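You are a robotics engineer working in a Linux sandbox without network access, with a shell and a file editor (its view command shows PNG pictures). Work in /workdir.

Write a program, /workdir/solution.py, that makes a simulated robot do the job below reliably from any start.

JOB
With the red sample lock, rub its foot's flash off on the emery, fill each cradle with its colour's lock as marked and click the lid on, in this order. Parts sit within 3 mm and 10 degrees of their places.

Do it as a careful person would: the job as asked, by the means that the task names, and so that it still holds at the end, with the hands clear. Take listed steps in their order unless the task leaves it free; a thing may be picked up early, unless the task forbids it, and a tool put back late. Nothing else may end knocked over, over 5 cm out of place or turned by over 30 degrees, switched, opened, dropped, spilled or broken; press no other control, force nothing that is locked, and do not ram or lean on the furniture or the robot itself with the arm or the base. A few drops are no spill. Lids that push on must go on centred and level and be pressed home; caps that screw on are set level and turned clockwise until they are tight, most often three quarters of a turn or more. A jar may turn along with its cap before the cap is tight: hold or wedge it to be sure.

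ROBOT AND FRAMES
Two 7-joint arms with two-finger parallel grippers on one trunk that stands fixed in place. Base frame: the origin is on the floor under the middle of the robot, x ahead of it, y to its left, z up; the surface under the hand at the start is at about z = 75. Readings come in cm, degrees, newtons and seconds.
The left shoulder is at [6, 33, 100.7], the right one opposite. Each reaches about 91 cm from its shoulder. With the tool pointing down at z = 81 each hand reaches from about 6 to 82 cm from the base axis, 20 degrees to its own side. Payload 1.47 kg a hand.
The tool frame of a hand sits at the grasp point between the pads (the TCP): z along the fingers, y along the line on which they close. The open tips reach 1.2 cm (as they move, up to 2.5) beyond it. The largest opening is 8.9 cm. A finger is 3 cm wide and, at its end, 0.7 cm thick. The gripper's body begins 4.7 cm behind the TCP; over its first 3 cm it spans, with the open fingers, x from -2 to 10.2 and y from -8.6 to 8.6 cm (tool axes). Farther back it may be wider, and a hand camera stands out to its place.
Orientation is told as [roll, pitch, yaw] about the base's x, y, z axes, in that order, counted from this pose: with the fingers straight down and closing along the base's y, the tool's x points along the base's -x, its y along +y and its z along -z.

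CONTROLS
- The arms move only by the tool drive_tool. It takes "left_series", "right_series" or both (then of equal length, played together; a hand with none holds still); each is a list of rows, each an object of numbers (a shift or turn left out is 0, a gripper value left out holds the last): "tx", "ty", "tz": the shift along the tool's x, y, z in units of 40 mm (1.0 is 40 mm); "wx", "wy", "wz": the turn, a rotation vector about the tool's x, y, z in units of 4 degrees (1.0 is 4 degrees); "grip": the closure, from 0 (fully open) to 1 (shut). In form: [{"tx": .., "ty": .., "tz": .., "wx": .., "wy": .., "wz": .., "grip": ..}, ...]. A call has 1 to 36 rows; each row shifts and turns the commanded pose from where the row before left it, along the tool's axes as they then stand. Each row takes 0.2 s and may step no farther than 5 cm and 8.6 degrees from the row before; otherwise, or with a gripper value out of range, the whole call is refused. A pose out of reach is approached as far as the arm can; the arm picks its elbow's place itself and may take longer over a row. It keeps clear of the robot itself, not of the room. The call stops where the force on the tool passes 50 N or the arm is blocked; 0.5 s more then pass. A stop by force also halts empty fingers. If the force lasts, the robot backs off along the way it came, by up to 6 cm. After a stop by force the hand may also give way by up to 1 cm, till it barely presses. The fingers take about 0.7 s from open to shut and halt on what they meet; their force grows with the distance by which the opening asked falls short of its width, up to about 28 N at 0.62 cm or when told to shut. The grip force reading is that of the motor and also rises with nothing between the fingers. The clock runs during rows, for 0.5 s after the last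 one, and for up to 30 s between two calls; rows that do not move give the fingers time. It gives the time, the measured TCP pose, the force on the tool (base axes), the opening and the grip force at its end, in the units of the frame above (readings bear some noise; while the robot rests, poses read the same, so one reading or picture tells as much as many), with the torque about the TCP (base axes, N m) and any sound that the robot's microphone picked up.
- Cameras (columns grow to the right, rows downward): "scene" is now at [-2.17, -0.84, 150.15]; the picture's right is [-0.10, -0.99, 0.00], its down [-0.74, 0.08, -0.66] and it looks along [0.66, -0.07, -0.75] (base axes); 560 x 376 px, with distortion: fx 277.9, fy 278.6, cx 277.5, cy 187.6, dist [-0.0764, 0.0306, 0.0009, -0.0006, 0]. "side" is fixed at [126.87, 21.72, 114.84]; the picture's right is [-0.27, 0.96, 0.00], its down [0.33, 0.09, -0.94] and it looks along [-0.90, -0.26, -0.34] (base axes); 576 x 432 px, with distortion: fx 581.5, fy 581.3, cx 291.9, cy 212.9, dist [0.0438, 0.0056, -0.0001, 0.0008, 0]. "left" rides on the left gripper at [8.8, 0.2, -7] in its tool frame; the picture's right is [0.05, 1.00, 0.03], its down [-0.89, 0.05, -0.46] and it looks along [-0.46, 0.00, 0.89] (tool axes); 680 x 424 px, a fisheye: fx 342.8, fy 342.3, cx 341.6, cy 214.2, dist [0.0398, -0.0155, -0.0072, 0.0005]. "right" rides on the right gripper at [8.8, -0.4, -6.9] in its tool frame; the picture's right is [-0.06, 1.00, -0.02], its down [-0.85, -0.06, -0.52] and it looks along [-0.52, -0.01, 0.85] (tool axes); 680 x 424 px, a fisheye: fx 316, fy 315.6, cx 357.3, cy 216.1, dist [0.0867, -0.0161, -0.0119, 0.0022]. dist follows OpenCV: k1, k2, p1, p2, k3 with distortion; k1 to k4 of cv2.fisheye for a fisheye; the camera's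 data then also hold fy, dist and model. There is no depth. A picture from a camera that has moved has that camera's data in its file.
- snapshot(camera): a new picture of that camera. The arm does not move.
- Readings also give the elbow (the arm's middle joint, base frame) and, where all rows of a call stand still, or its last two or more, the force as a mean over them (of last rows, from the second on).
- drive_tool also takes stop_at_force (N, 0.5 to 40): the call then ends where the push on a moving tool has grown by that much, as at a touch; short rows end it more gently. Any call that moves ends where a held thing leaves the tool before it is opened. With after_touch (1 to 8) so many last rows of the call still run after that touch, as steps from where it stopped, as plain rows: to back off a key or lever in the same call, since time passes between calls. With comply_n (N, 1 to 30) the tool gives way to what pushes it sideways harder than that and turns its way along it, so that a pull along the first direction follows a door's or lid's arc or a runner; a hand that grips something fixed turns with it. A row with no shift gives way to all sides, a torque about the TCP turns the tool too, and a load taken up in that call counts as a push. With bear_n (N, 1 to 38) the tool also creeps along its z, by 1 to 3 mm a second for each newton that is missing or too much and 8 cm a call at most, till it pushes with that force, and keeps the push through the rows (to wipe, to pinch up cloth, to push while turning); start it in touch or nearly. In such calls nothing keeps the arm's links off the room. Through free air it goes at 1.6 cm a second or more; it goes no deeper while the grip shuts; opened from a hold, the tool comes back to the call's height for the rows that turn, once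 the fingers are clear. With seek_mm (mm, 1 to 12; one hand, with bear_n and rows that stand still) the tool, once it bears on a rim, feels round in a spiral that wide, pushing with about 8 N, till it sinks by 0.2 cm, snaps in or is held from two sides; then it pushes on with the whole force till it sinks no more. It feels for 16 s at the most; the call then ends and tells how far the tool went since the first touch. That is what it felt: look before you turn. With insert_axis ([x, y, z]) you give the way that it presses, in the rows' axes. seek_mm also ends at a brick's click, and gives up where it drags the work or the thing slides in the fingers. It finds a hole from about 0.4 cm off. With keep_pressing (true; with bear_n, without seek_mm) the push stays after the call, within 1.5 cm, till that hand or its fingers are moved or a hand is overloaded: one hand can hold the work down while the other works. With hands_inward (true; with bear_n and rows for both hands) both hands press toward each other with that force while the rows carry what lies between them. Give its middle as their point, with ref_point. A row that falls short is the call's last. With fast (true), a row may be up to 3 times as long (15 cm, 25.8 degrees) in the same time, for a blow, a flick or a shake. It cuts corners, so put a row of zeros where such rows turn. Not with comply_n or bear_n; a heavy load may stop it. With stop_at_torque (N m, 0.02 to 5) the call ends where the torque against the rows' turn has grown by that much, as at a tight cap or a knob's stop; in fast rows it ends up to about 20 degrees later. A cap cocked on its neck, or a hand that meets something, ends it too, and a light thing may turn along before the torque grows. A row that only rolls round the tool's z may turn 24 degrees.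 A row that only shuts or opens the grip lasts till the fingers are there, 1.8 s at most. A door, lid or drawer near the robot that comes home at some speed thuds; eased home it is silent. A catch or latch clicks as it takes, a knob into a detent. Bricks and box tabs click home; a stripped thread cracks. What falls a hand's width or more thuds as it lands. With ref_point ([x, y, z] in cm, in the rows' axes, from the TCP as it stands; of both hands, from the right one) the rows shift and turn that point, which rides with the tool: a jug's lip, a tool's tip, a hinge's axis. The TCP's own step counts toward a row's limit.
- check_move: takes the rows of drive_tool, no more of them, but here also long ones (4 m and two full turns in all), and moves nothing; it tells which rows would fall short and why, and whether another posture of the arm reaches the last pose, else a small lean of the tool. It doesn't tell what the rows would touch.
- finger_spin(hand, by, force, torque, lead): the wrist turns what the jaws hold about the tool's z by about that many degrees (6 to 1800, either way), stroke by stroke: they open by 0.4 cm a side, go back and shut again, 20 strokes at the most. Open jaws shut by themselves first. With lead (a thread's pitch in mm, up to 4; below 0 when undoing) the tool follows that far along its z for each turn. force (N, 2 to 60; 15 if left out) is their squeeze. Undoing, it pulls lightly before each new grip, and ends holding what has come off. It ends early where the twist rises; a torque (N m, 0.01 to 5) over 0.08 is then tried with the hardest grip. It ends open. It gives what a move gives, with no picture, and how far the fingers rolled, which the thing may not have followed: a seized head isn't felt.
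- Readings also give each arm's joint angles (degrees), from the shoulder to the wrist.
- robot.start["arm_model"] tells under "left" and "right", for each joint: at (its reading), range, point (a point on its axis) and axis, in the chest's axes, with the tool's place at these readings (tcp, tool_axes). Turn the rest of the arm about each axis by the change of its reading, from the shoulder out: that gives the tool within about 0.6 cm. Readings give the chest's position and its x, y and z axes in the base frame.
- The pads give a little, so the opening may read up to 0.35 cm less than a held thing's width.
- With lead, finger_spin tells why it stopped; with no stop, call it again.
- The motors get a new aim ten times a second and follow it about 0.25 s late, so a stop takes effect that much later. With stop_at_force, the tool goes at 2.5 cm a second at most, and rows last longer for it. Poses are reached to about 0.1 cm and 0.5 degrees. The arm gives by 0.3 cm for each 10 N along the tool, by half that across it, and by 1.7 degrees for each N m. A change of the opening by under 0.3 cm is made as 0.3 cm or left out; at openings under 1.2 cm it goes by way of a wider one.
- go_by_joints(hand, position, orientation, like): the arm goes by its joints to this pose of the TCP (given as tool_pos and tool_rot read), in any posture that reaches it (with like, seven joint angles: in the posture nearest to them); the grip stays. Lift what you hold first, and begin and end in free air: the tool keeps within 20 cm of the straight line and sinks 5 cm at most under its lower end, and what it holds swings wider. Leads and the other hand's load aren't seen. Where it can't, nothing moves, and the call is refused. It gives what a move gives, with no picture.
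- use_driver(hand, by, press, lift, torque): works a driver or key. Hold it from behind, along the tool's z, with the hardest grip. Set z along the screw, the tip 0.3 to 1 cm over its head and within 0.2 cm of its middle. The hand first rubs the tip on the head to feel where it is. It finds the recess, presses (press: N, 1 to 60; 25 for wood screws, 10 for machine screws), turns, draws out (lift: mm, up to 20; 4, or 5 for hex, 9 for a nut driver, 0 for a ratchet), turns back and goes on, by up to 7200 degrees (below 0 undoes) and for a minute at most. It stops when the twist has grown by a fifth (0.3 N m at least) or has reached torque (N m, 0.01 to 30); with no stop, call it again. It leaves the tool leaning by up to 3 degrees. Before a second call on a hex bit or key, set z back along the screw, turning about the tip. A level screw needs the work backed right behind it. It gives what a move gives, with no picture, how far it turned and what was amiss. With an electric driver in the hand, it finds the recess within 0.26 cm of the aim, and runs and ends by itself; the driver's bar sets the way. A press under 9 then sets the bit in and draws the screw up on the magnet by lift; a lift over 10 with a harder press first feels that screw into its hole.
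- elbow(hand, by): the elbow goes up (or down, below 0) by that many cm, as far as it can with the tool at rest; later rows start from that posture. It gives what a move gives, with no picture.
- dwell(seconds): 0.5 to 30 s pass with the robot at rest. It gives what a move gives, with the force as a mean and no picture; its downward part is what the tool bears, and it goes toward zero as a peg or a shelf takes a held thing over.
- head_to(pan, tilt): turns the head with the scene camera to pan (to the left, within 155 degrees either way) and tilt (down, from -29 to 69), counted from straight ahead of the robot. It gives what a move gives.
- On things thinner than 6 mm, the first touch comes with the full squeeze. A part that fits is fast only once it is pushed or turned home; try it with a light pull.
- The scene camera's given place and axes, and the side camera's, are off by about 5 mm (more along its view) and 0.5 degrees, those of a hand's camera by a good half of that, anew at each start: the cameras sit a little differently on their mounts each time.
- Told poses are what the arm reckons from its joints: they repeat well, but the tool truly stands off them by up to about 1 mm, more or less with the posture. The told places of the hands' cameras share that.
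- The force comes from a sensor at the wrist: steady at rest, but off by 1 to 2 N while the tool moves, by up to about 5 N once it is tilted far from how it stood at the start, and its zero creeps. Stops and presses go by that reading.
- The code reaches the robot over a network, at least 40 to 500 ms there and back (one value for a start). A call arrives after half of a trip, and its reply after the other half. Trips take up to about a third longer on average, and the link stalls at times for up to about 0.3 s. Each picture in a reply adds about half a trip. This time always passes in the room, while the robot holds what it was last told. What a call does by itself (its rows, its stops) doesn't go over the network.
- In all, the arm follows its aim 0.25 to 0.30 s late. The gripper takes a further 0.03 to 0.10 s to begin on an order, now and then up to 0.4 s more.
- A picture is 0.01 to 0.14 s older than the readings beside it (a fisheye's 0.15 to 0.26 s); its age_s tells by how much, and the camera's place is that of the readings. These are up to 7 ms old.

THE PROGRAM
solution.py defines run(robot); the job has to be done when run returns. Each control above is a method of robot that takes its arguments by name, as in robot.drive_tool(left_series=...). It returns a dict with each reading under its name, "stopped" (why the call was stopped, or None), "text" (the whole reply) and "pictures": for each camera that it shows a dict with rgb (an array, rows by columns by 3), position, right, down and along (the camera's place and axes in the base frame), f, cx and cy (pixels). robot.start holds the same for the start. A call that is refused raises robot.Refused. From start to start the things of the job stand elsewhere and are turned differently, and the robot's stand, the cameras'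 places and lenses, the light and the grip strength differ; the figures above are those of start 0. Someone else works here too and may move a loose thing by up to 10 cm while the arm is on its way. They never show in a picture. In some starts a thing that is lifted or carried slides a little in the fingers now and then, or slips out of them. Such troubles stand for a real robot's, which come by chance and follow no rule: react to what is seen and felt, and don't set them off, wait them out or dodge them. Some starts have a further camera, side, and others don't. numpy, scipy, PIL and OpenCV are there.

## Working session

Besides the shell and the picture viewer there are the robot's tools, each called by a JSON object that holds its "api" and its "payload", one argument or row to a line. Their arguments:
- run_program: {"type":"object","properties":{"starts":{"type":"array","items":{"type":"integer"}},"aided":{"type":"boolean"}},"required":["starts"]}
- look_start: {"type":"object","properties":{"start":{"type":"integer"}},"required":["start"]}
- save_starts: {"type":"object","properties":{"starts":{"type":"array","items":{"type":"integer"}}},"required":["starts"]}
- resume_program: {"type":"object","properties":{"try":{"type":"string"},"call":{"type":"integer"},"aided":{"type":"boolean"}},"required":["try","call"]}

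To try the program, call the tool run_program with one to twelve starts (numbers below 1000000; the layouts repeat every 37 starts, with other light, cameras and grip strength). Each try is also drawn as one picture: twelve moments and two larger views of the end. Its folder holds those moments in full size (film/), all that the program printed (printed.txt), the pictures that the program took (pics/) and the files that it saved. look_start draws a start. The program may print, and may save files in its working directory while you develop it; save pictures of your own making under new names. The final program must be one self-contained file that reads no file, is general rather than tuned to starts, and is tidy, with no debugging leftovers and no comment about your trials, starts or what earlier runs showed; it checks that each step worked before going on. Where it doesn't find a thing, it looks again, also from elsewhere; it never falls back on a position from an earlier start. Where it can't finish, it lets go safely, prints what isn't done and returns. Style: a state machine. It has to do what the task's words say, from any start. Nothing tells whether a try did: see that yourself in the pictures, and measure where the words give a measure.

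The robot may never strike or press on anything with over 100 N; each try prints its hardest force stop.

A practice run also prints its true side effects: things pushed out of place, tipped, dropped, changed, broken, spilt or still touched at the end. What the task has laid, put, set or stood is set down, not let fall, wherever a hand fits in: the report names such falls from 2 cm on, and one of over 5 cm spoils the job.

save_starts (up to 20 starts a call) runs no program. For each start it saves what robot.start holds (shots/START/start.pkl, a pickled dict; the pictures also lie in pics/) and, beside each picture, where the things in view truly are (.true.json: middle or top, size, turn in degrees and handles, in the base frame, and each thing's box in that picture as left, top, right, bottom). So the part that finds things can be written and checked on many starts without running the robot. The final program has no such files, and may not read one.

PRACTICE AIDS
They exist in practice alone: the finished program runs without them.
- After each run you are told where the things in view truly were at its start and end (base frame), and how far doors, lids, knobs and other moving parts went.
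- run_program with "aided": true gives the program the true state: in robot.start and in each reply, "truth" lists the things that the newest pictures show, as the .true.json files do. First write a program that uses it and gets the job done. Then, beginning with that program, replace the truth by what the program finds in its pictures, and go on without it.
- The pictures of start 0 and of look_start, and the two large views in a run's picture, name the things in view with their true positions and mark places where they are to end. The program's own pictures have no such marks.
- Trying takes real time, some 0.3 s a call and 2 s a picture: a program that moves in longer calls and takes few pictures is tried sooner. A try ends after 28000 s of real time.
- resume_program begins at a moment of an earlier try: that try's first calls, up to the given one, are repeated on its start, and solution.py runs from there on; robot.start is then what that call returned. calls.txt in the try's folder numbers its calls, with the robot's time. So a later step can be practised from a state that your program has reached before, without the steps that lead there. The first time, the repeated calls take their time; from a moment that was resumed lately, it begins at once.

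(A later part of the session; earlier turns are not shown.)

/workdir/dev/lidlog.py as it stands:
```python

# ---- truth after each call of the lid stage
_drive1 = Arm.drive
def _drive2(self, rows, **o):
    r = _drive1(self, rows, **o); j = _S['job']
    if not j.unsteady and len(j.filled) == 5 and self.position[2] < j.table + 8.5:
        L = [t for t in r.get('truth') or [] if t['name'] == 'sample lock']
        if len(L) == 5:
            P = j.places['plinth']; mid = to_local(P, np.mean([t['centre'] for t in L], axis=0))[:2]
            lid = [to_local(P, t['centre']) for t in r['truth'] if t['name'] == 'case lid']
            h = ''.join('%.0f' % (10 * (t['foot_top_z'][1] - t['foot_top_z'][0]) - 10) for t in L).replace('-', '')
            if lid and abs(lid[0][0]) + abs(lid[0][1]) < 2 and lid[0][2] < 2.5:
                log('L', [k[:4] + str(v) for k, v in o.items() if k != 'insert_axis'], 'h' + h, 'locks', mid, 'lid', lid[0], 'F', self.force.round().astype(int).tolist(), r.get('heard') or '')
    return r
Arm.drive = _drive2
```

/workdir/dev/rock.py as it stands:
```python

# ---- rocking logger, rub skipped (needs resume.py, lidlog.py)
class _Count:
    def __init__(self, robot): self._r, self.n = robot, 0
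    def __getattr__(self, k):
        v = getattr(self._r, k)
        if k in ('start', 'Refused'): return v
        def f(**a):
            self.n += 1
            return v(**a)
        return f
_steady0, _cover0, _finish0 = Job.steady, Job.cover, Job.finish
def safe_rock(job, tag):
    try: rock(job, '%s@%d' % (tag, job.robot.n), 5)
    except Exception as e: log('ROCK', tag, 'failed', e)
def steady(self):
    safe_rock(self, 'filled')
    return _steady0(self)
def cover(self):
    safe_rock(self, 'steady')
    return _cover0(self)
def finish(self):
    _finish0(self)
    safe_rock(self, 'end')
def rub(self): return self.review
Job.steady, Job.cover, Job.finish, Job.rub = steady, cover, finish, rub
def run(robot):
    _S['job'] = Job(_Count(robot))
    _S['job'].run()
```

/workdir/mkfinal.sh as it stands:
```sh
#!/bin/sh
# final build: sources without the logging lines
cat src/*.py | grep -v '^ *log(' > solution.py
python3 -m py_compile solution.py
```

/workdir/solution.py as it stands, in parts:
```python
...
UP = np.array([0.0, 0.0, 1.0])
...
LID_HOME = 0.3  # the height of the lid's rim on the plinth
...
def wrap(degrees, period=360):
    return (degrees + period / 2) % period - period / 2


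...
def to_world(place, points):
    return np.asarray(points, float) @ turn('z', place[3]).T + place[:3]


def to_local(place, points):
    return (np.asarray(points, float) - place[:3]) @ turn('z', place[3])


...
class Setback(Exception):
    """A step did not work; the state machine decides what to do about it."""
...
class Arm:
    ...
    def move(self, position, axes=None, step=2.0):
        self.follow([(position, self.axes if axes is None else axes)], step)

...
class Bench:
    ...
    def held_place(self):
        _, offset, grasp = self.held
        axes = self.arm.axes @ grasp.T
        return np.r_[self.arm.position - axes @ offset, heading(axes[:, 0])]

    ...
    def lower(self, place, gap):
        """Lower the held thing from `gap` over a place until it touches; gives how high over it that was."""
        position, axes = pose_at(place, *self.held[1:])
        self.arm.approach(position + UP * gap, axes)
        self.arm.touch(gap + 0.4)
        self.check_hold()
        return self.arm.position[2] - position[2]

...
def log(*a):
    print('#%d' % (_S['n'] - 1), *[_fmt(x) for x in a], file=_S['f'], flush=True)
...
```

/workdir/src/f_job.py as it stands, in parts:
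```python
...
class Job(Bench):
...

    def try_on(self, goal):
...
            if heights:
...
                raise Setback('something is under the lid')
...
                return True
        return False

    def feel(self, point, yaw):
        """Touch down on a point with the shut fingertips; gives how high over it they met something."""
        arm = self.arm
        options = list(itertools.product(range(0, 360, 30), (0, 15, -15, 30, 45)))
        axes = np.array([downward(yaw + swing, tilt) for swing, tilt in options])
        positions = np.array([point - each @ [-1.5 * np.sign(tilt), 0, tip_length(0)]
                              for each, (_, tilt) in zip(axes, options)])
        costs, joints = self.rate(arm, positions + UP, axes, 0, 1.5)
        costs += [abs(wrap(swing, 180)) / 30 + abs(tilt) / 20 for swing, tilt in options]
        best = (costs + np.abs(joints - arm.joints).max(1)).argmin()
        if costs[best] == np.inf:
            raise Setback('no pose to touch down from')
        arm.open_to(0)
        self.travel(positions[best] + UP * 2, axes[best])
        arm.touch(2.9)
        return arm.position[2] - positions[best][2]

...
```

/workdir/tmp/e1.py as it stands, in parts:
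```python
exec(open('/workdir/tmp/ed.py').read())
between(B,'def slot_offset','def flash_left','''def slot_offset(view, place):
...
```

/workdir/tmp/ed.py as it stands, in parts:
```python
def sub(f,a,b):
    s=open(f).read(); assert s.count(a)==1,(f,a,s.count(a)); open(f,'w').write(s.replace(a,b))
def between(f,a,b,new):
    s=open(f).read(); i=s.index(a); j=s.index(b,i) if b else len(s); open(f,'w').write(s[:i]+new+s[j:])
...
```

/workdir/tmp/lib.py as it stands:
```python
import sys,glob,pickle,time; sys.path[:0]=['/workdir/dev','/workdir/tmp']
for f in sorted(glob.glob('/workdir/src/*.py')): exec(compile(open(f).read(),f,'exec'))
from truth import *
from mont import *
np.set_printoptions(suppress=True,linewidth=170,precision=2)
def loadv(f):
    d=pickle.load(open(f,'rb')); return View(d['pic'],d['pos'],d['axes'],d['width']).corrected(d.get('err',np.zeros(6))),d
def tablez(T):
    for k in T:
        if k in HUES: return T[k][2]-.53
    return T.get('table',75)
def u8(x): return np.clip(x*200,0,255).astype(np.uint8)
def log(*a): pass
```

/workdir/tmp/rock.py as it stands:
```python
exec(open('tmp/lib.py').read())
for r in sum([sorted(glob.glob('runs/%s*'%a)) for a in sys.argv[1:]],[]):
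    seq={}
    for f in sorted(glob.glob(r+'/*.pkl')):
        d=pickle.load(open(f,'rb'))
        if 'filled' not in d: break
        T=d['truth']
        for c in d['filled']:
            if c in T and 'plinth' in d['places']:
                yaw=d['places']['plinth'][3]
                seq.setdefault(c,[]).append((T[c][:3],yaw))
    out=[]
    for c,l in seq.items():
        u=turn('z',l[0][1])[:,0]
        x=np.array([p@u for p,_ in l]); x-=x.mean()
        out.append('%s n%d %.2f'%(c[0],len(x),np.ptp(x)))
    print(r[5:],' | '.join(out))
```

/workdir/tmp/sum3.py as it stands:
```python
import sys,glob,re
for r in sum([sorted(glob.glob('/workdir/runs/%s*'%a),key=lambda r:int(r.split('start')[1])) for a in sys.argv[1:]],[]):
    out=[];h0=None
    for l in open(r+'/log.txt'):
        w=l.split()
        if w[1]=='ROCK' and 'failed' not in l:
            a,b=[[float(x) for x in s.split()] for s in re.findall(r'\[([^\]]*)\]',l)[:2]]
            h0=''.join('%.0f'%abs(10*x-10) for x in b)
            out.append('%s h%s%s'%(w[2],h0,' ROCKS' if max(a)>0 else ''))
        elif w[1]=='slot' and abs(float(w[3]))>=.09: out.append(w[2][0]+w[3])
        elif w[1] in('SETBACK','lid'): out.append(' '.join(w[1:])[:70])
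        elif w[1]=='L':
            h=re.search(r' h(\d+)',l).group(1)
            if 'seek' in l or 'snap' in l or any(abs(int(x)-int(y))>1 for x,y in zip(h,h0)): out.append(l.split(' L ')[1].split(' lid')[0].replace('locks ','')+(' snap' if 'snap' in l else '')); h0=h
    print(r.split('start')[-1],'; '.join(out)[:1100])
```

```bash
cd /workdir && cat > tmp/e2.py <<'EOF'
exec(open('/workdir/tmp/ed.py').read())
between(F,'    def try_on','    def feel','''    def try_on(self, goal):
        """Lower the held lid to its goal. If it stays high, feel how high the plinth's rim is, then try
        places close round the goal. Tells whether the lid has sunk over the rim."""
        heights, plinth = [], self.places['plinth']
        for x, y in ((0, 0), (3, 3), (0, 0), (0, 1), (1, 0), (0, -1), (-1, 0), (1, 1), (1, -1), (-1, -1), (-1, 1), (0, 0)):
            if heights:
                self.arm.move(self.arm.position + UP * 0.8, step=0.1)
            place = np.r_[to_world(plinth, [0.13 * x, 0.13 * y, LID_HOME]), goal[3]]
            heights.append(self.lower(place, heights[-1] + 0.8 if heights else 1.8))
            log('lid', heights[-1], x, y, to_local(plinth, self.held_place()[:3])[:2], wrap(self.held_place()[3] - goal[3]))
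            if heights[0] > 1.2:
                raise Setback('something is under the lid')
            if heights[-1] < max(0.27, max(heights) - 0.3):
                return True
        return False

''')
sub(F,'''        heights, plinth = [], self.places['plinth']
        for x, y in ((0, 0), (3, 3), (0, 0), (0, 1), (1, 0), (0, -1), (-1, 0), (1, 1), (1, -1), (-1, -1), (-1, 1), (0, 0)):
''','''        heights, plinth = [], self.places['plinth']
        nearby = sorted(itertools.product((0, 0.13, -0.13), repeat=2), key=np.linalg.norm)
        for x, y in ((0, 0), (0.4, 0.4), *nearby, (0, 0)):
''')
sub(F,'[0.13 * x, 0.13 * y, LID_HOME]','[x, y, LID_HOME]')
EOF
python3 tmp/e2.py && sed -i 's/\[:700\]/[:1100]/' tmp/sum3.py && ./mk.sh && cat dev/resume.py dev/lidlog.py dev/rock.py >> solution.py && python3 -m py_compile solution.py; sed -n '/def try_on/,/return False/p' src/f_job.py
```

```text
    def try_on(self, goal):
        """Lower the held lid to its goal. If it stays high, feel how high the plinth's rim is, then try
        places close round the goal. Tells whether the lid has sunk over the rim."""
        heights, plinth = [], self.places['plinth']
        nearby = sorted(itertools.product((0, 0.13, -0.13), repeat=2), key=np.linalg.norm)
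        for x, y in ((0, 0), (0.4, 0.4), *nearby, (0, 0)):
            if heights:
                self.arm.move(self.arm.position + UP * 0.8, step=0.1)
            place = np.r_[to_world(plinth, [x, y, LID_HOME]), goal[3]]
            heights.append(self.lower(place, heights[-1] + 0.8 if heights else 1.8))
            log('lid', heights[-1], x, y, to_local(plinth, self.held_place()[:3])[:2], wrap(self.held_place()[3] - goal[3]))
            if heights[0] > 1.2:
                raise Setback('something is under the lid')
            if heights[-1] < max(0.27, max(heights) - 0.3):
                return True
        return False
```

{"api": "run_program", "payload": {
  "starts": [74,39,41,60,56,59,111,86],
  "aided": true
}}

```text
start 74: the program ran to its end; ended at 872 s after 449 calls; force stops 0; side effects: none; picture: runs/048_start74/film.png
truly, at the start (base frame, cm): sample lock middle [72.7, 15.4, 75.5], turned -62.0 degrees; sample lock middle [63.9, -7.4, 75.5], turned -120.0 degrees; sample lock middle [67.3, 3.6, 75.5], turned -180.0 degrees; sample lock middle [70.9, 7.5, 75.5], turned -125.0 degrees; sample lock middle [61.3, 1.8, 75.5], turned -38.0 degrees; case lid middle [53.4, -16.0, 76.3], turned -88.0 degrees; green lock button middle [64.9, -8.0, 75.5], slid to -0.0 (shut 0.0, open 0.4); mug middle [55.4, -37.9, 79.7], turned -157.0 degrees; orange lock button middle [62.0, 2.7, 75.5], slid to -0.0 (shut 0.0, open 0.4); lid middle [64.7, -48.6, 96.0], turned 83.0 degrees; yellow lock button middle [67.3, 2.4, 75.5], slid to -0.0 (shut 0.0, open 0.4); red lock button middle [73.7, 15.9, 75.5], slid to -0.0 (shut 0.0, open 0.4); purple lock button middle [71.8, 6.9, 75.5], slid to -0.0 (shut 0.0, open 0.4)
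truly, at the end (base frame, cm): sample lock middle [76.7, -3.1, 76.9], turned 55.0 degrees; sample lock middle [79.9, 1.4, 76.9], turned 55.0 degrees; sample lock middle [78.3, -1.0, 76.9], turned 55.0 degrees; sample lock middle [75.0, -5.6, 76.9], turned 55.0 degrees; sample lock middle [73.5, -7.7, 76.9], turned 54.0 degrees; case lid middle [75.9, -2.6, 76.6], turned 55.0 degrees; lid middle [64.7, -48.6, 96.0], turned 83.0 degrees; mug middle [55.4, -37.9, 79.7], turned -157.0 degrees; water bottle middle [64.7, -48.6, 85.6], turned 83.0 degrees
truly, parts that move: green lock button slides from 0 (shut) to 4 (open) mm: -0 at the start, -0 to -0 on the way, -0 at the end; orange lock button slides from 0 (shut) to 4 (open) mm: -0 at the start, -0 to -0 on the way, -0 at the end; yellow lock button slides from 0 (shut) to 4 (open) mm: -0 at the start, -0 to -0 on the way, -0 at the end; red lock button slides from 0 (shut) to 4 (open) mm: -0 at the start, -0 to -0 on the way, -0 at the end; purple lock button slides from 0 (shut) to 4 (open) mm: -0 at the start, -0 to -0 on the way, -0 at the end; cord lock button slides from 0 (shut) to 4 (open) mm: -0 at the start, -0 to -0 on the way, -0 at the end

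start 39: the program ran to its end; ended at 650 s after 397 calls; force stops 0; side effects: none; picture: runs/048_start39/film.png
truly, at the start (base frame, cm): sample lock middle [67.7, 13.3, 76.4], turned -82.0 degrees; sample lock middle [65.3, 1.2, 76.4], turned -104.0 degrees; sample lock middle [55.1, -4.9, 76.4], turned 147.0 degrees; sample lock middle [73.7, 9.4, 76.4], turned -127.0 degrees; sample lock middle [69.1, 8.6, 76.4], turned -53.0 degrees; case lid middle [59.0, -22.1, 77.2], turned 104.0 degrees; yellow lock button middle [54.5, -5.9, 76.4], slid to -0.0 (shut 0.0, open 0.4); mug middle [48.5, -40.0, 80.6], turned 175.0 degrees; green lock button middle [66.4, 0.9, 76.4], slid to -0.0 (shut 0.0, open 0.4); lid middle [58.9, -50.8, 96.9], turned 50.0 degrees; sample plinth middle [73.5, -3.5, 76.8], turned -162.0 degrees; red lock button middle [68.8, 13.5, 76.4], slid to -0.0 (shut 0.0, open 0.4); bowl middle [68.1, -38.0, 78.1], turned 46.0 degrees; water bottle middle [58.9, -50.8, 86.5], turned 50.0 degrees; cord lock button middle [77.9, -18.0, 76.4], slid to -0.0 (shut 0.0, open 0.4); orange lock button middle [70.0, 9.3, 76.4], slid to -0.0 (shut 0.0, open 0.4)
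truly, at the end (base frame, cm): sample lock middle [73.7, -4.5, 77.8], turned 18.0 degrees; sample lock middle [79.1, -2.6, 77.8], turned 18.0 degrees; sample lock middle [76.5, -3.6, 77.8], turned 18.0 degrees; sample lock middle [71.2, -5.3, 77.8], turned 19.0 degrees; sample lock middle [68.5, -6.1, 77.8], turned 17.0 degrees; case lid middle [73.5, -3.5, 77.5], turned -162.0 degrees; lid middle [58.9, -50.8, 96.9], turned 50.0 degrees; mug middle [48.5, -40.0, 80.6], turned 175.0 degrees; water bottle middle [58.9, -50.8, 86.5], turned 50.0 degrees
truly, parts that move: yellow lock button slides from 0 (shut) to 4 (open) mm: -0 at the start, -0 to -0 on the way, -0 at the end; green lock button slides from 0 (shut) to 4 (open) mm: -0 at the start, -0 to -0 on the way, -0 at the end; red lock button slides from 0 (shut) to 4 (open) mm: -0 at the start, -0 to -0 on the way, -0 at the end; cord lock button slides from 0 (shut) to 4 (open) mm: -0 at the start, -0 to -0 on the way, -0 at the end; orange lock button slides from 0 (shut) to 4 (open) mm: -0 at the start, -0 to -0 on the way, -0 at the end; purple lock button slides from 0 (shut) to 4 (open) mm: -0 at the start, -0 to -0 on the way, -0 at the end

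start 41: the program ran to its end; ended at 499 s after 291 calls; force stops 0; side effects: none; picture: runs/048_start41/film.png
truly, at the start (base frame, cm): sample lock middle [54.3, 45.6, 76.4], turned -55.0 degrees; sample lock middle [43.7, 29.5, 76.4], turned -79.0 degrees; sample lock middle [46.1, 18.5, 76.4], turned -160.0 degrees; sample lock middle [48.8, 47.2, 76.4], turned -139.0 degrees; sample lock middle [44.3, 36.6, 76.4], turned -24.0 degrees; case lid middle [52.7, 9.4, 77.2], turned 102.0 degrees; purple lock button middle [49.5, 46.4, 76.4], slid to -0.0 (shut 0.0, open 0.4); orange lock button middle [44.7, 37.7, 76.4], slid to -0.0 (shut 0.0, open 0.4); emery pad middle [50.7, 55.6, 76.5], turned -127.0 degrees; red lock button middle [55.2, 46.2, 76.4], slid to -0.0 (shut 0.0, open 0.4); green lock button middle [44.8, 29.7, 76.4], slid to -0.0 (shut 0.0, open 0.4); sample plinth middle [55.5, 34.3, 76.8], turned -42.0 degrees; yellow lock button middle [46.4, 17.4, 76.4], slid to -0.0 (shut 0.0, open 0.4); springless cord lock middle [68.6, 40.8, 76.4], turned 63.0 degrees; blocked cord lock middle [71.1, 36.3, 76.4], turned -139.0 degrees; half-headed cord lock middle [75.2, 43.0, 76.4], turned 68.0 degrees
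truly, at the end (base frame, cm): sample lock middle [56.3, 34.9, 77.8], turned 138.0 degrees; sample lock middle [52.1, 38.8, 77.8], turned 138.0 degrees; sample lock middle [54.1, 37.0, 77.8], turned 138.0 degrees; sample lock middle [58.3, 33.1, 77.8], turned 137.0 degrees; sample lock middle [60.4, 31.2, 77.8], turned 138.0 degrees; case lid middle [55.6, 34.3, 77.5], turned -42.0 degrees; green lock button middle [51.3, 37.9, 77.8], slid to -0.0 (shut 0.0, open 0.4); emery pad middle [50.7, 55.6, 76.5], turned -127.0 degrees; yellow lock button middle [53.4, 36.1, 77.8], slid to -0.0 (shut 0.0, open 0.4); red lock button middle [55.5, 34.1, 77.8], slid to -0.0 (shut 0.0, open 0.4); sample plinth middle [55.6, 34.3, 76.8], turned -42.0 degrees; purple lock button middle [57.5, 32.3, 77.8], slid to -0.0 (shut 0.0, open 0.4); orange lock button middle [59.7, 30.3, 77.8], slid to -0.0 (shut 0.0, open 0.4)
truly, parts that move: purple lock button slides from 0 (shut) to 4 (open) mm: -0 at the start, -0 to -0 on the way, -0 at the end; orange lock button slides from 0 (shut) to 4 (open) mm: -0 at the start, -0 to -0 on the way, -0 at the end; red lock button slides from 0 (shut) to 4 (open) mm: -0 at the start, -0 to -0 on the way, -0 at the end; green lock button slides from 0 (shut) to 4 (open) mm: -0 at the start, -0 to -0 on the way, -0 at the end; yellow lock button slides from 0 (shut) to 4 (open) mm: -0 at the start, -0 to -0 on the way, -0 at the end; cord lock button slides from 0 (shut) to 4 (open) mm: -0 at the start, -0 to -0 on the way, -0 at the end

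start 60: the program ran to its end; ended at 674 s after 374 calls; force stops 0; side effects: none; picture: runs/048_start60/film.png
truly, at the start (base frame, cm): sample lock middle [72.5, 23.4, 74.8], turned -46.0 degrees; sample lock middle [57.4, -3.0, 74.8], turned -92.0 degrees; sample lock middle [59.6, 12.5, 74.8], turned 160.0 degrees; sample lock middle [74.2, 15.4, 74.8], turned -132.0 degrees; sample lock middle [64.1, 9.8, 74.8], turned -16.0 degrees; case lid middle [55.2, -15.0, 75.6], turned -71.0 degrees; mug middle [50.1, -32.6, 78.9], turned -175.0 degrees; green lock button middle [58.5, -3.0, 74.8], slid to -0.0 (shut 0.0, open 0.4); lid middle [61.7, -44.6, 95.2], turned 67.0 degrees; yellow lock button middle [59.2, 11.5, 74.8], slid to -0.0 (shut 0.0, open 0.4); bowl middle [65.8, -33.8, 76.6], turned 18.0 degrees; orange lock button middle [64.4, 10.9, 74.8], slid to -0.0 (shut 0.0, open 0.4); water bottle middle [61.7, -44.6, 84.9], turned 67.0 degrees; sample plinth middle [72.2, 3.5, 75.2], turned -109.0 degrees
truly, at the end (base frame, cm): sample lock middle [73.1, 3.2, 76.2], turned 70.0 degrees; sample lock middle [74.9, 8.4, 76.2], turned 71.0 degrees; sample lock middle [74.1, 5.8, 76.2], turned 72.0 degrees; sample lock middle [72.3, 0.6, 76.2], turned 70.0 degrees; sample lock middle [71.3, -2.0, 76.2], turned 71.0 degrees; case lid middle [72.3, 3.5, 75.9], turned -109.0 degrees; lid middle [61.7, -44.6, 95.2], turned 67.0 degrees; mug middle [50.1, -32.6, 78.9], turned -175.0 degrees; water bottle middle [61.7, -44.6, 84.9], turned 67.0 degrees
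truly, parts that move: green lock button slides from 0 (shut) to 4 (open) mm: -0 at the start, -0 to -0 on the way, -0 at the end; yellow lock button slides from 0 (shut) to 4 (open) mm: -0 at the start, -0 to -0 on the way, -0 at the end; orange lock button slides from 0 (shut) to 4 (open) mm: -0 at the start, -0 to -0 on the way, -0 at the end; purple lock button slides from 0 (shut) to 4 (open) mm: -0 at the start, -0 to -0 on the way, -0 at the end; cord lock button slides from 0 (shut) to 4 (open) mm: -0 at the start, -0 to -0 on the way, -0 at the end; red lock button slides from 0 (shut) to 4 (open) mm: -0 at the start, -0 to -0 on the way, -0 at the end

start 56: the program ran to its end; ended at 511 s after 310 calls; force stops 0; side effects: none; picture: runs/048_start56/film.png
truly, at the start (base frame, cm): sample lock middle [65.4, 3.5, 74.6], turned -76.0 degrees; sample lock middle [55.4, -3.4, 74.6], turned -146.0 degrees; sample lock middle [58.4, -1.4, 74.6], turned 146.0 degrees; sample lock middle [69.3, 1.2, 74.6], turned 165.0 degrees; sample lock middle [60.6, -8.5, 74.6], turned -22.0 degrees; case lid middle [49.5, -27.5, 75.4], turned -156.0 degrees; yellow lock button middle [57.8, -2.4, 74.6], slid to -0.0 (shut 0.0, open 0.4); green lock button middle [56.1, -4.3, 74.6], slid to -0.0 (shut 0.0, open 0.4); lid middle [52.8, -60.0, 95.1], turned 76.0 degrees; mug middle [48.1, -49.0, 78.5], turned -169.0 degrees; red lock button middle [66.5, 3.8, 74.6], slid to -0.0 (shut 0.0, open 0.4); orange lock button middle [61.0, -7.4, 74.6], slid to -0.0 (shut 0.0, open 0.4); bowl middle [62.5, -49.4, 76.3], turned 44.0 degrees; cord lock button middle [71.4, -27.4, 74.6], slid to -0.0 (shut 0.0, open 0.4); purple lock button middle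 [69.0, 0.1, 74.6], slid to -0.0 (shut 0.0, open 0.4); water bottle middle [52.8, -60.0, 84.7], turned 76.0 degrees
truly, at the end (base frame, cm): sample lock middle [68.1, -13.5, 76.0], turned 56.0 degrees; sample lock middle [71.3, -9.1, 76.0], turned 55.0 degrees; sample lock middle [69.7, -11.3, 76.0], turned 55.0 degrees; sample lock middle [66.6, -15.8, 76.0], turned 56.0 degrees; sample lock middle [64.9, -18.1, 76.0], turned 55.0 degrees; case lid middle [67.3, -13.1, 75.7], turned 55.0 degrees; lid middle [52.8, -60.0, 95.1], turned 76.0 degrees; mug middle [48.1, -49.0, 78.5], turned -169.0 degrees; water bottle middle [52.8, -60.0, 84.7], turned 76.0 degrees; bowl middle [62.5, -49.4, 76.3], turned 44.0 degrees
truly, parts that move: yellow lock button slides from 0 (shut) to 4 (open) mm: -0 at the start, -0 to -0 on the way, -0 at the end; green lock button slides from 0 (shut) to 4 (open) mm: -0 at the start, -0 to -0 on the way, -0 at the end; red lock button slides from 0 (shut) to 4 (open) mm: -0 at the start, -0 to -0 on the way, -0 at the end; orange lock button slides from 0 (shut) to 4 (open) mm: -0 at the start, -0 to -0 on the way, -0 at the end; cord lock button slides from 0 (shut) to 4 (open) mm: -0 at the start, -0 to -0 on the way, -0 at the end; purple lock button slides from 0 (shut) to 4 (open) mm: -0 at the start, -0 to -0 on the way, -0 at the end

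start 59: the program ran to its end; ended at 546 s after 289 calls; force stops 0; side effects: none; picture: runs/048_start59/film.png
truly, at the start (base frame, cm): sample lock middle [42.4, 38.5, 75.5], turned -15.0 degrees; sample lock middle [42.8, 31.0, 75.5], turned -43.0 degrees; sample lock middle [44.7, 17.4, 75.5], turned 178.0 degrees; sample lock middle [39.2, 33.6, 75.5], turned -104.0 degrees; sample lock middle [50.3, 43.1, 75.5], turned -16.0 degrees; case lid middle [53.5, 13.4, 76.4], turned -68.0 degrees; red lock button middle [42.6, 39.6, 75.5], slid to -0.0 (shut 0.0, open 0.4); orange lock button middle [50.6, 44.2, 75.5], slid to -0.0 (shut 0.0, open 0.4); purple lock button middle [40.3, 33.3, 75.5], slid to -0.0 (shut 0.0, open 0.4); green lock button middle [43.5, 31.9, 75.5], slid to -0.0 (shut 0.0, open 0.4); yellow lock button middle [44.6, 16.2, 75.5], slid to -0.0 (shut 0.0, open 0.4); emery pad middle [61.6, 47.9, 75.7], turned -78.0 degrees; sample plinth middle [56.0, 33.3, 76.0], turned -146.0 degrees; mug middle [65.4, -4.0, 79.7], turned -79.0 degrees; lid middle [75.1, -10.5, 96.0], turned 79.0 degrees; springless cord lock middle [68.0, 40.4, 75.5], turned 62.0 degrees
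truly, at the end (base frame, cm): sample lock middle [56.6, 32.6, 77.0], turned 34.0 degrees; sample lock middle [61.2, 35.7, 77.0], turned 34.0 degrees; sample lock middle [58.9, 34.0, 77.0], turned 32.0 degrees; sample lock middle [54.3, 31.0, 77.0], turned 34.0 degrees; sample lock middle [51.9, 29.5, 77.0], turned 34.0 degrees; case lid middle [56.1, 33.4, 76.7], turned 34.0 degrees; orange lock button middle [51.3, 30.5, 77.0], slid to -0.0 (shut 0.0, open 0.4); purple lock button middle [53.7, 31.9, 77.0], slid to -0.0 (shut 0.0, open 0.4); red lock button middle [56.0, 33.6, 77.0], slid to -0.0 (shut 0.0, open 0.4); yellow lock button middle [58.3, 35.0, 77.0], slid to -0.0 (shut 0.0, open 0.4); sample plinth middle [56.1, 33.4, 76.0], turned -146.0 degrees; green lock button middle [60.6, 36.6, 77.0], slid to -0.0 (shut 0.0, open 0.4); emery pad middle [61.6, 47.9, 75.7], turned -78.0 degrees
truly, parts that move: red lock button slides from 0 (shut) to 4 (open) mm: -0 at the start, -0 to -0 on the way, -0 at the end; orange lock button slides from 0 (shut) to 4 (open) mm: -0 at the start, -0 to -0 on the way, -0 at the end; purple lock button slides from 0 (shut) to 4 (open) mm: -0 at the start, -0 to -0 on the way, -0 at the end; green lock button slides from 0 (shut) to 4 (open) mm: -0 at the start, -0 to -0 on the way, -0 at the end; yellow lock button slides from 0 (shut) to 4 (open) mm: -0 at the start, -0 to -0 on the way, -0 at the end; cord lock button slides from 0 (shut) to 4 (open) mm: -0 at the start, -0 to -0 on the way, -0 at the end

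start 111: the program ran to its end; ended at 866 s after 503 calls; force stops 0; side effects: none; picture: runs/048_start111/film.png
truly, at the start (base frame, cm): sample lock middle [72.7, 15.4, 75.5], turned -62.0 degrees; sample lock middle [63.9, -7.4, 75.5], turned -120.0 degrees; sample lock middle [67.3, 3.6, 75.5], turned -180.0 degrees; sample lock middle [70.9, 7.5, 75.5], turned -125.0 degrees; sample lock middle [61.3, 1.8, 75.5], turned -38.0 degrees; case lid middle [53.4, -16.0, 76.3], turned -88.0 degrees; mug middle [55.4, -37.9, 79.7], turned -157.0 degrees; green lock button middle [64.9, -8.0, 75.5], slid to -0.0 (shut 0.0, open 0.4); orange lock button middle [62.0, 2.7, 75.5], slid to -0.0 (shut 0.0, open 0.4); yellow lock button middle [67.3, 2.4, 75.5], slid to -0.0 (shut 0.0, open 0.4); lid middle [64.7, -48.6, 96.0], turned 83.0 degrees; sample plinth middle [75.9, -2.7, 75.9], turned -125.0 degrees; bowl middle [71.8, -38.8, 77.1], turned 60.0 degrees; water bottle middle [64.7, -48.6, 85.6], turned 83.0 degrees; cord lock button middle [80.7, -17.2, 75.5], slid to -0.0 (shut 0.0, open 0.4); purple lock button middle [71.8, 6.9, 75.5], slid to -0.0 (shut 0.0, open 0.4)
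truly, at the end (base frame, cm): sample lock middle [76.8, -3.2, 76.9], turned 55.0 degrees; sample lock middle [79.9, 1.4, 76.9], turned 55.0 degrees; sample lock middle [78.3, -1.0, 76.9], turned 55.0 degrees; sample lock middle [75.1, -5.5, 76.9], turned 55.0 degrees; sample lock middle [73.5, -7.8, 76.9], turned 55.0 degrees; case lid middle [75.9, -2.7, 76.6], turned 55.0 degrees; lid middle [64.7, -48.6, 96.0], turned 83.0 degrees; mug middle [55.4, -37.9, 79.7], turned -157.0 degrees; water bottle middle [64.7, -48.6, 85.6], turned 83.0 degrees
truly, parts that move: green lock button slides from 0 (shut) to 4 (open) mm: -0 at the start, -0 to -0 on the way, -0 at the end; orange lock button slides from 0 (shut) to 4 (open) mm: -0 at the start, -0 to -0 on the way, -0 at the end; yellow lock button slides from 0 (shut) to 4 (open) mm: -0 at the start, -0 to -0 on the way, -0 at the end; cord lock button slides from 0 (shut) to 4 (open) mm: -0 at the start, -0 to -0 on the way, -0 at the end; purple lock button slides from 0 (shut) to 4 (open) mm: -0 at the start, -0 to -0 on the way, -0 at the end; red lock button slides from 0 (shut) to 4 (open) mm: -0 at the start, -0 to -0 on the way, -0 at the end

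start 86: the program ran to its end; ended at 530 s after 331 calls; force stops 0; side effects: none; picture: runs/048_start86/film.png
truly, at the start (base frame, cm): sample lock middle [60.0, 10.6, 74.9], turned -73.0 degrees; sample lock middle [57.1, 6.3, 74.9], turned -114.0 degrees; sample lock middle [59.0, 2.3, 74.9], turned 138.0 degrees; sample lock middle [64.6, 3.9, 74.9], turned -179.0 degrees; sample lock middle [74.0, 9.9, 74.9], turned -15.0 degrees; case lid middle [48.8, -9.6, 75.7], turned 140.0 degrees; red lock button middle [61.1, 10.9, 74.9], slid to -0.0 (shut 0.0, open 0.4); green lock button middle [58.1, 5.9, 74.9], slid to -0.0 (shut 0.0, open 0.4); yellow lock button middle [58.3, 1.5, 74.9], slid to -0.0 (shut 0.0, open 0.4); mug middle [42.5, -37.7, 79.4], turned 159.0 degrees; purple lock button middle [64.6, 2.8, 74.9], slid to -0.0 (shut 0.0, open 0.4); lid middle [54.7, -49.3, 95.4], turned 51.0 degrees
truly, at the end (base frame, cm): sample lock middle [68.6, -2.6, 76.3], turned 53.0 degrees; sample lock middle [72.1, 1.8, 76.3], turned 51.0 degrees; sample lock middle [70.5, -0.4, 76.3], turned 52.0 degrees; sample lock middle [66.8, -4.9, 76.3], turned 52.0 degrees; sample lock middle [65.2, -7.1, 76.3], turned 52.0 degrees; case lid middle [67.9, -2.0, 76.0], turned -128.0 degrees; lid middle [54.7, -49.3, 95.4], turned 51.0 degrees; mug middle [42.5, -37.7, 79.4], turned 159.0 degrees; water bottle middle [54.7, -49.3, 85.0], turned 51.0 degrees
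truly, parts that move: red lock button slides from 0 (shut) to 4 (open) mm: -0 at the start, -0 to -0 on the way, -0 at the end; green lock button slides from 0 (shut) to 4 (open) mm: -0 at the start, -0 to -0 on the way, -0 at the end; yellow lock button slides from 0 (shut) to 4 (open) mm: -0 at the start, -0 to -0 on the way, -0 at the end; purple lock button slides from 0 (shut) to 4 (open) mm: -0 at the start, -0 to -0 on the way, -0 at the end; orange lock button slides from 0 (shut) to 4 (open) mm: -0 at the start, -0 to -0 on the way, -0 at the end; cord lock button slides from 0 (shut) to 4 (open) mm: -0 at the start, -0 to -0 on the way, -0 at the end
```

```bash
cd /workdir && ./mkfinal.sh; python3 tmp/sum3.py 048
```

```text
39 filled@281 h31111; r-0.12; steady@331 h10111; lid 0.32 0 0 [0.10 0.06] 0.29; lid 0.44 0.40 0.40 [0.48 0.36] -0.13; lid -0.05 0 0 [0.10 -0.01] -0.35; [bear24 comp2] h11111 [-0.01 0.98] snap; end@392 h11111
41 filled@194 h11215 ROCKS; o-0.24; steady@244 h11112; lid 0.10 0 0 [-0.07 0.09] -0.22; [bear24 comp2] h11111 [0.08 0.96] snap; end@286 h11112
56 filled@221 h21133; steady@263 h10111; lid 0.15 0 0 [-0.01 -0.01] 0.20; [bear24 comp2] h11111 [-0.09 0.97] snap; end@305 h11111
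59 filled@198 h11131 ROCKS; steady@242 h11111; lid 0.05 0 0 [-0.03 0.06] 0.20; [bear24 comp2] h11111 [-0.10 1.04] snap; end@284 h11111
60 filled@256 h00210; steady@300 h01000; lid 0.33 0 0 [0.09 -0.03] 0.11; lid 0.56 0.40 0.40 [0.49 0.43] 0.01; [stop2.5] h22212 [0.03 0.89]; lid 0.09 0 0 [-0.08 -0.05] 0.02; [bear24 comp2] h22202 [-0.06 0.90] snap; end@369 h22202
74 filled@325 h41314; o0.14; r0.18; y-0.12; steady@391 h10111; lid 0.21 0 0 [0.02 -0.06] -0.03; [bear24 comp2] h11111 [-0.01 0.97] snap; end@444 h11111
86 filled@240 h11111; steady@285 h11111; lid 0.22 0 0 [-0.02 -0.06] -0.15; [bear16 comp2] h11111 [0.03 0.93] snap; end@326 h11111
111 filled@328 h43114; o0.14; r0.16; g-0.12; g0.14; steady@402 h10111; lid 0.37 0 0 [0.14 0.01] -0.12; lid 0.56 0.40 0.40 [0.41 0.46] 0.34; lid 0.42 0 0 [0.07 0.04] 0.06; lid 0.46 0 0.13 [0.09 0.10] -0.42; lid 0.45 0 -0.13 [0.09 -0.08] -0.02; lid 0.07 0.13 0 [0.19 -0.01] 0.10; [bear24 comp2] h11112 [0.05 0.95] snap; end@498 h11112
```

```bash
cd /workdir && ./mkfinal.sh && awk 'length>120' solution.py | wc -l; python3 -m pyflakes solution.py 2>&1 | head; grep -n "log(" solution.py; ls runs/048_start86/pics | head -6; cat runs/048_start86/pics/$(ls runs/048_start86/pics | grep json | tail -1) | head -c 900; cat tmp/foot.py; md5sum solution.py
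```

```text
0
python3.13: No module named pyflakes
260:    shade = np.log(np.clip(cv2.GaussianBlur(plan.rgb, (0, 0), 0.8), 0.15, 1.2))
329:    shade = np.log(rgb.max(2) + 0.1) * seen.all()
000_left.json
000_left.png
000_right.json
000_right.png
000_scene.json
000_scene.png
{"position": [72.29, 3.2, 90.34], "right": [0.8002, -0.5976, 0.0513], "down": [-0.5878, -0.7646, 0.2644], "along": [-0.1188, -0.2417, -0.963], "f": 325.0, "cx": 345.3, "cy": 203.8, "fy": 324.6, "dist": [0.0118, -0.0172, -0.0118, 0.0022], "model": "fisheye", "age_s": 0.194}exec(open('tmp/lib.py').read())
ims=[]
fs=sum([sorted(glob.glob('runs/%s*/*_inspect-*.pkl'%a)) for a in sys.argv[1:]],[])
for f in fs:
    v,d=loadv(f); pl,s=fit_shape(v,lock_shape(MIXES['red']),d['places']['red'])
    ys,zs=np.meshgrid(np.arange(-.7,.7,.008),np.arange(1.3,-.1,-.008))
    rgb,_=v.sample(to_world(pl,np.dstack([np.full_like(ys,-1.15),ys,zs])))
    im=u8(rgb*1.1/np.median(rgb[0,70:105,0])); cv2.putText(im,'%s %.2f'%(f[5:].split('/')[0].replace('start',''),flash_left(v,pl)),(2,172),0,.45,(0,0,255),1)
    ims.append(im)
mont(ims,cols=8 if len(ims)>12 else 6)
737fbf467057e99f33f00496a1b036fa  solution.py
```

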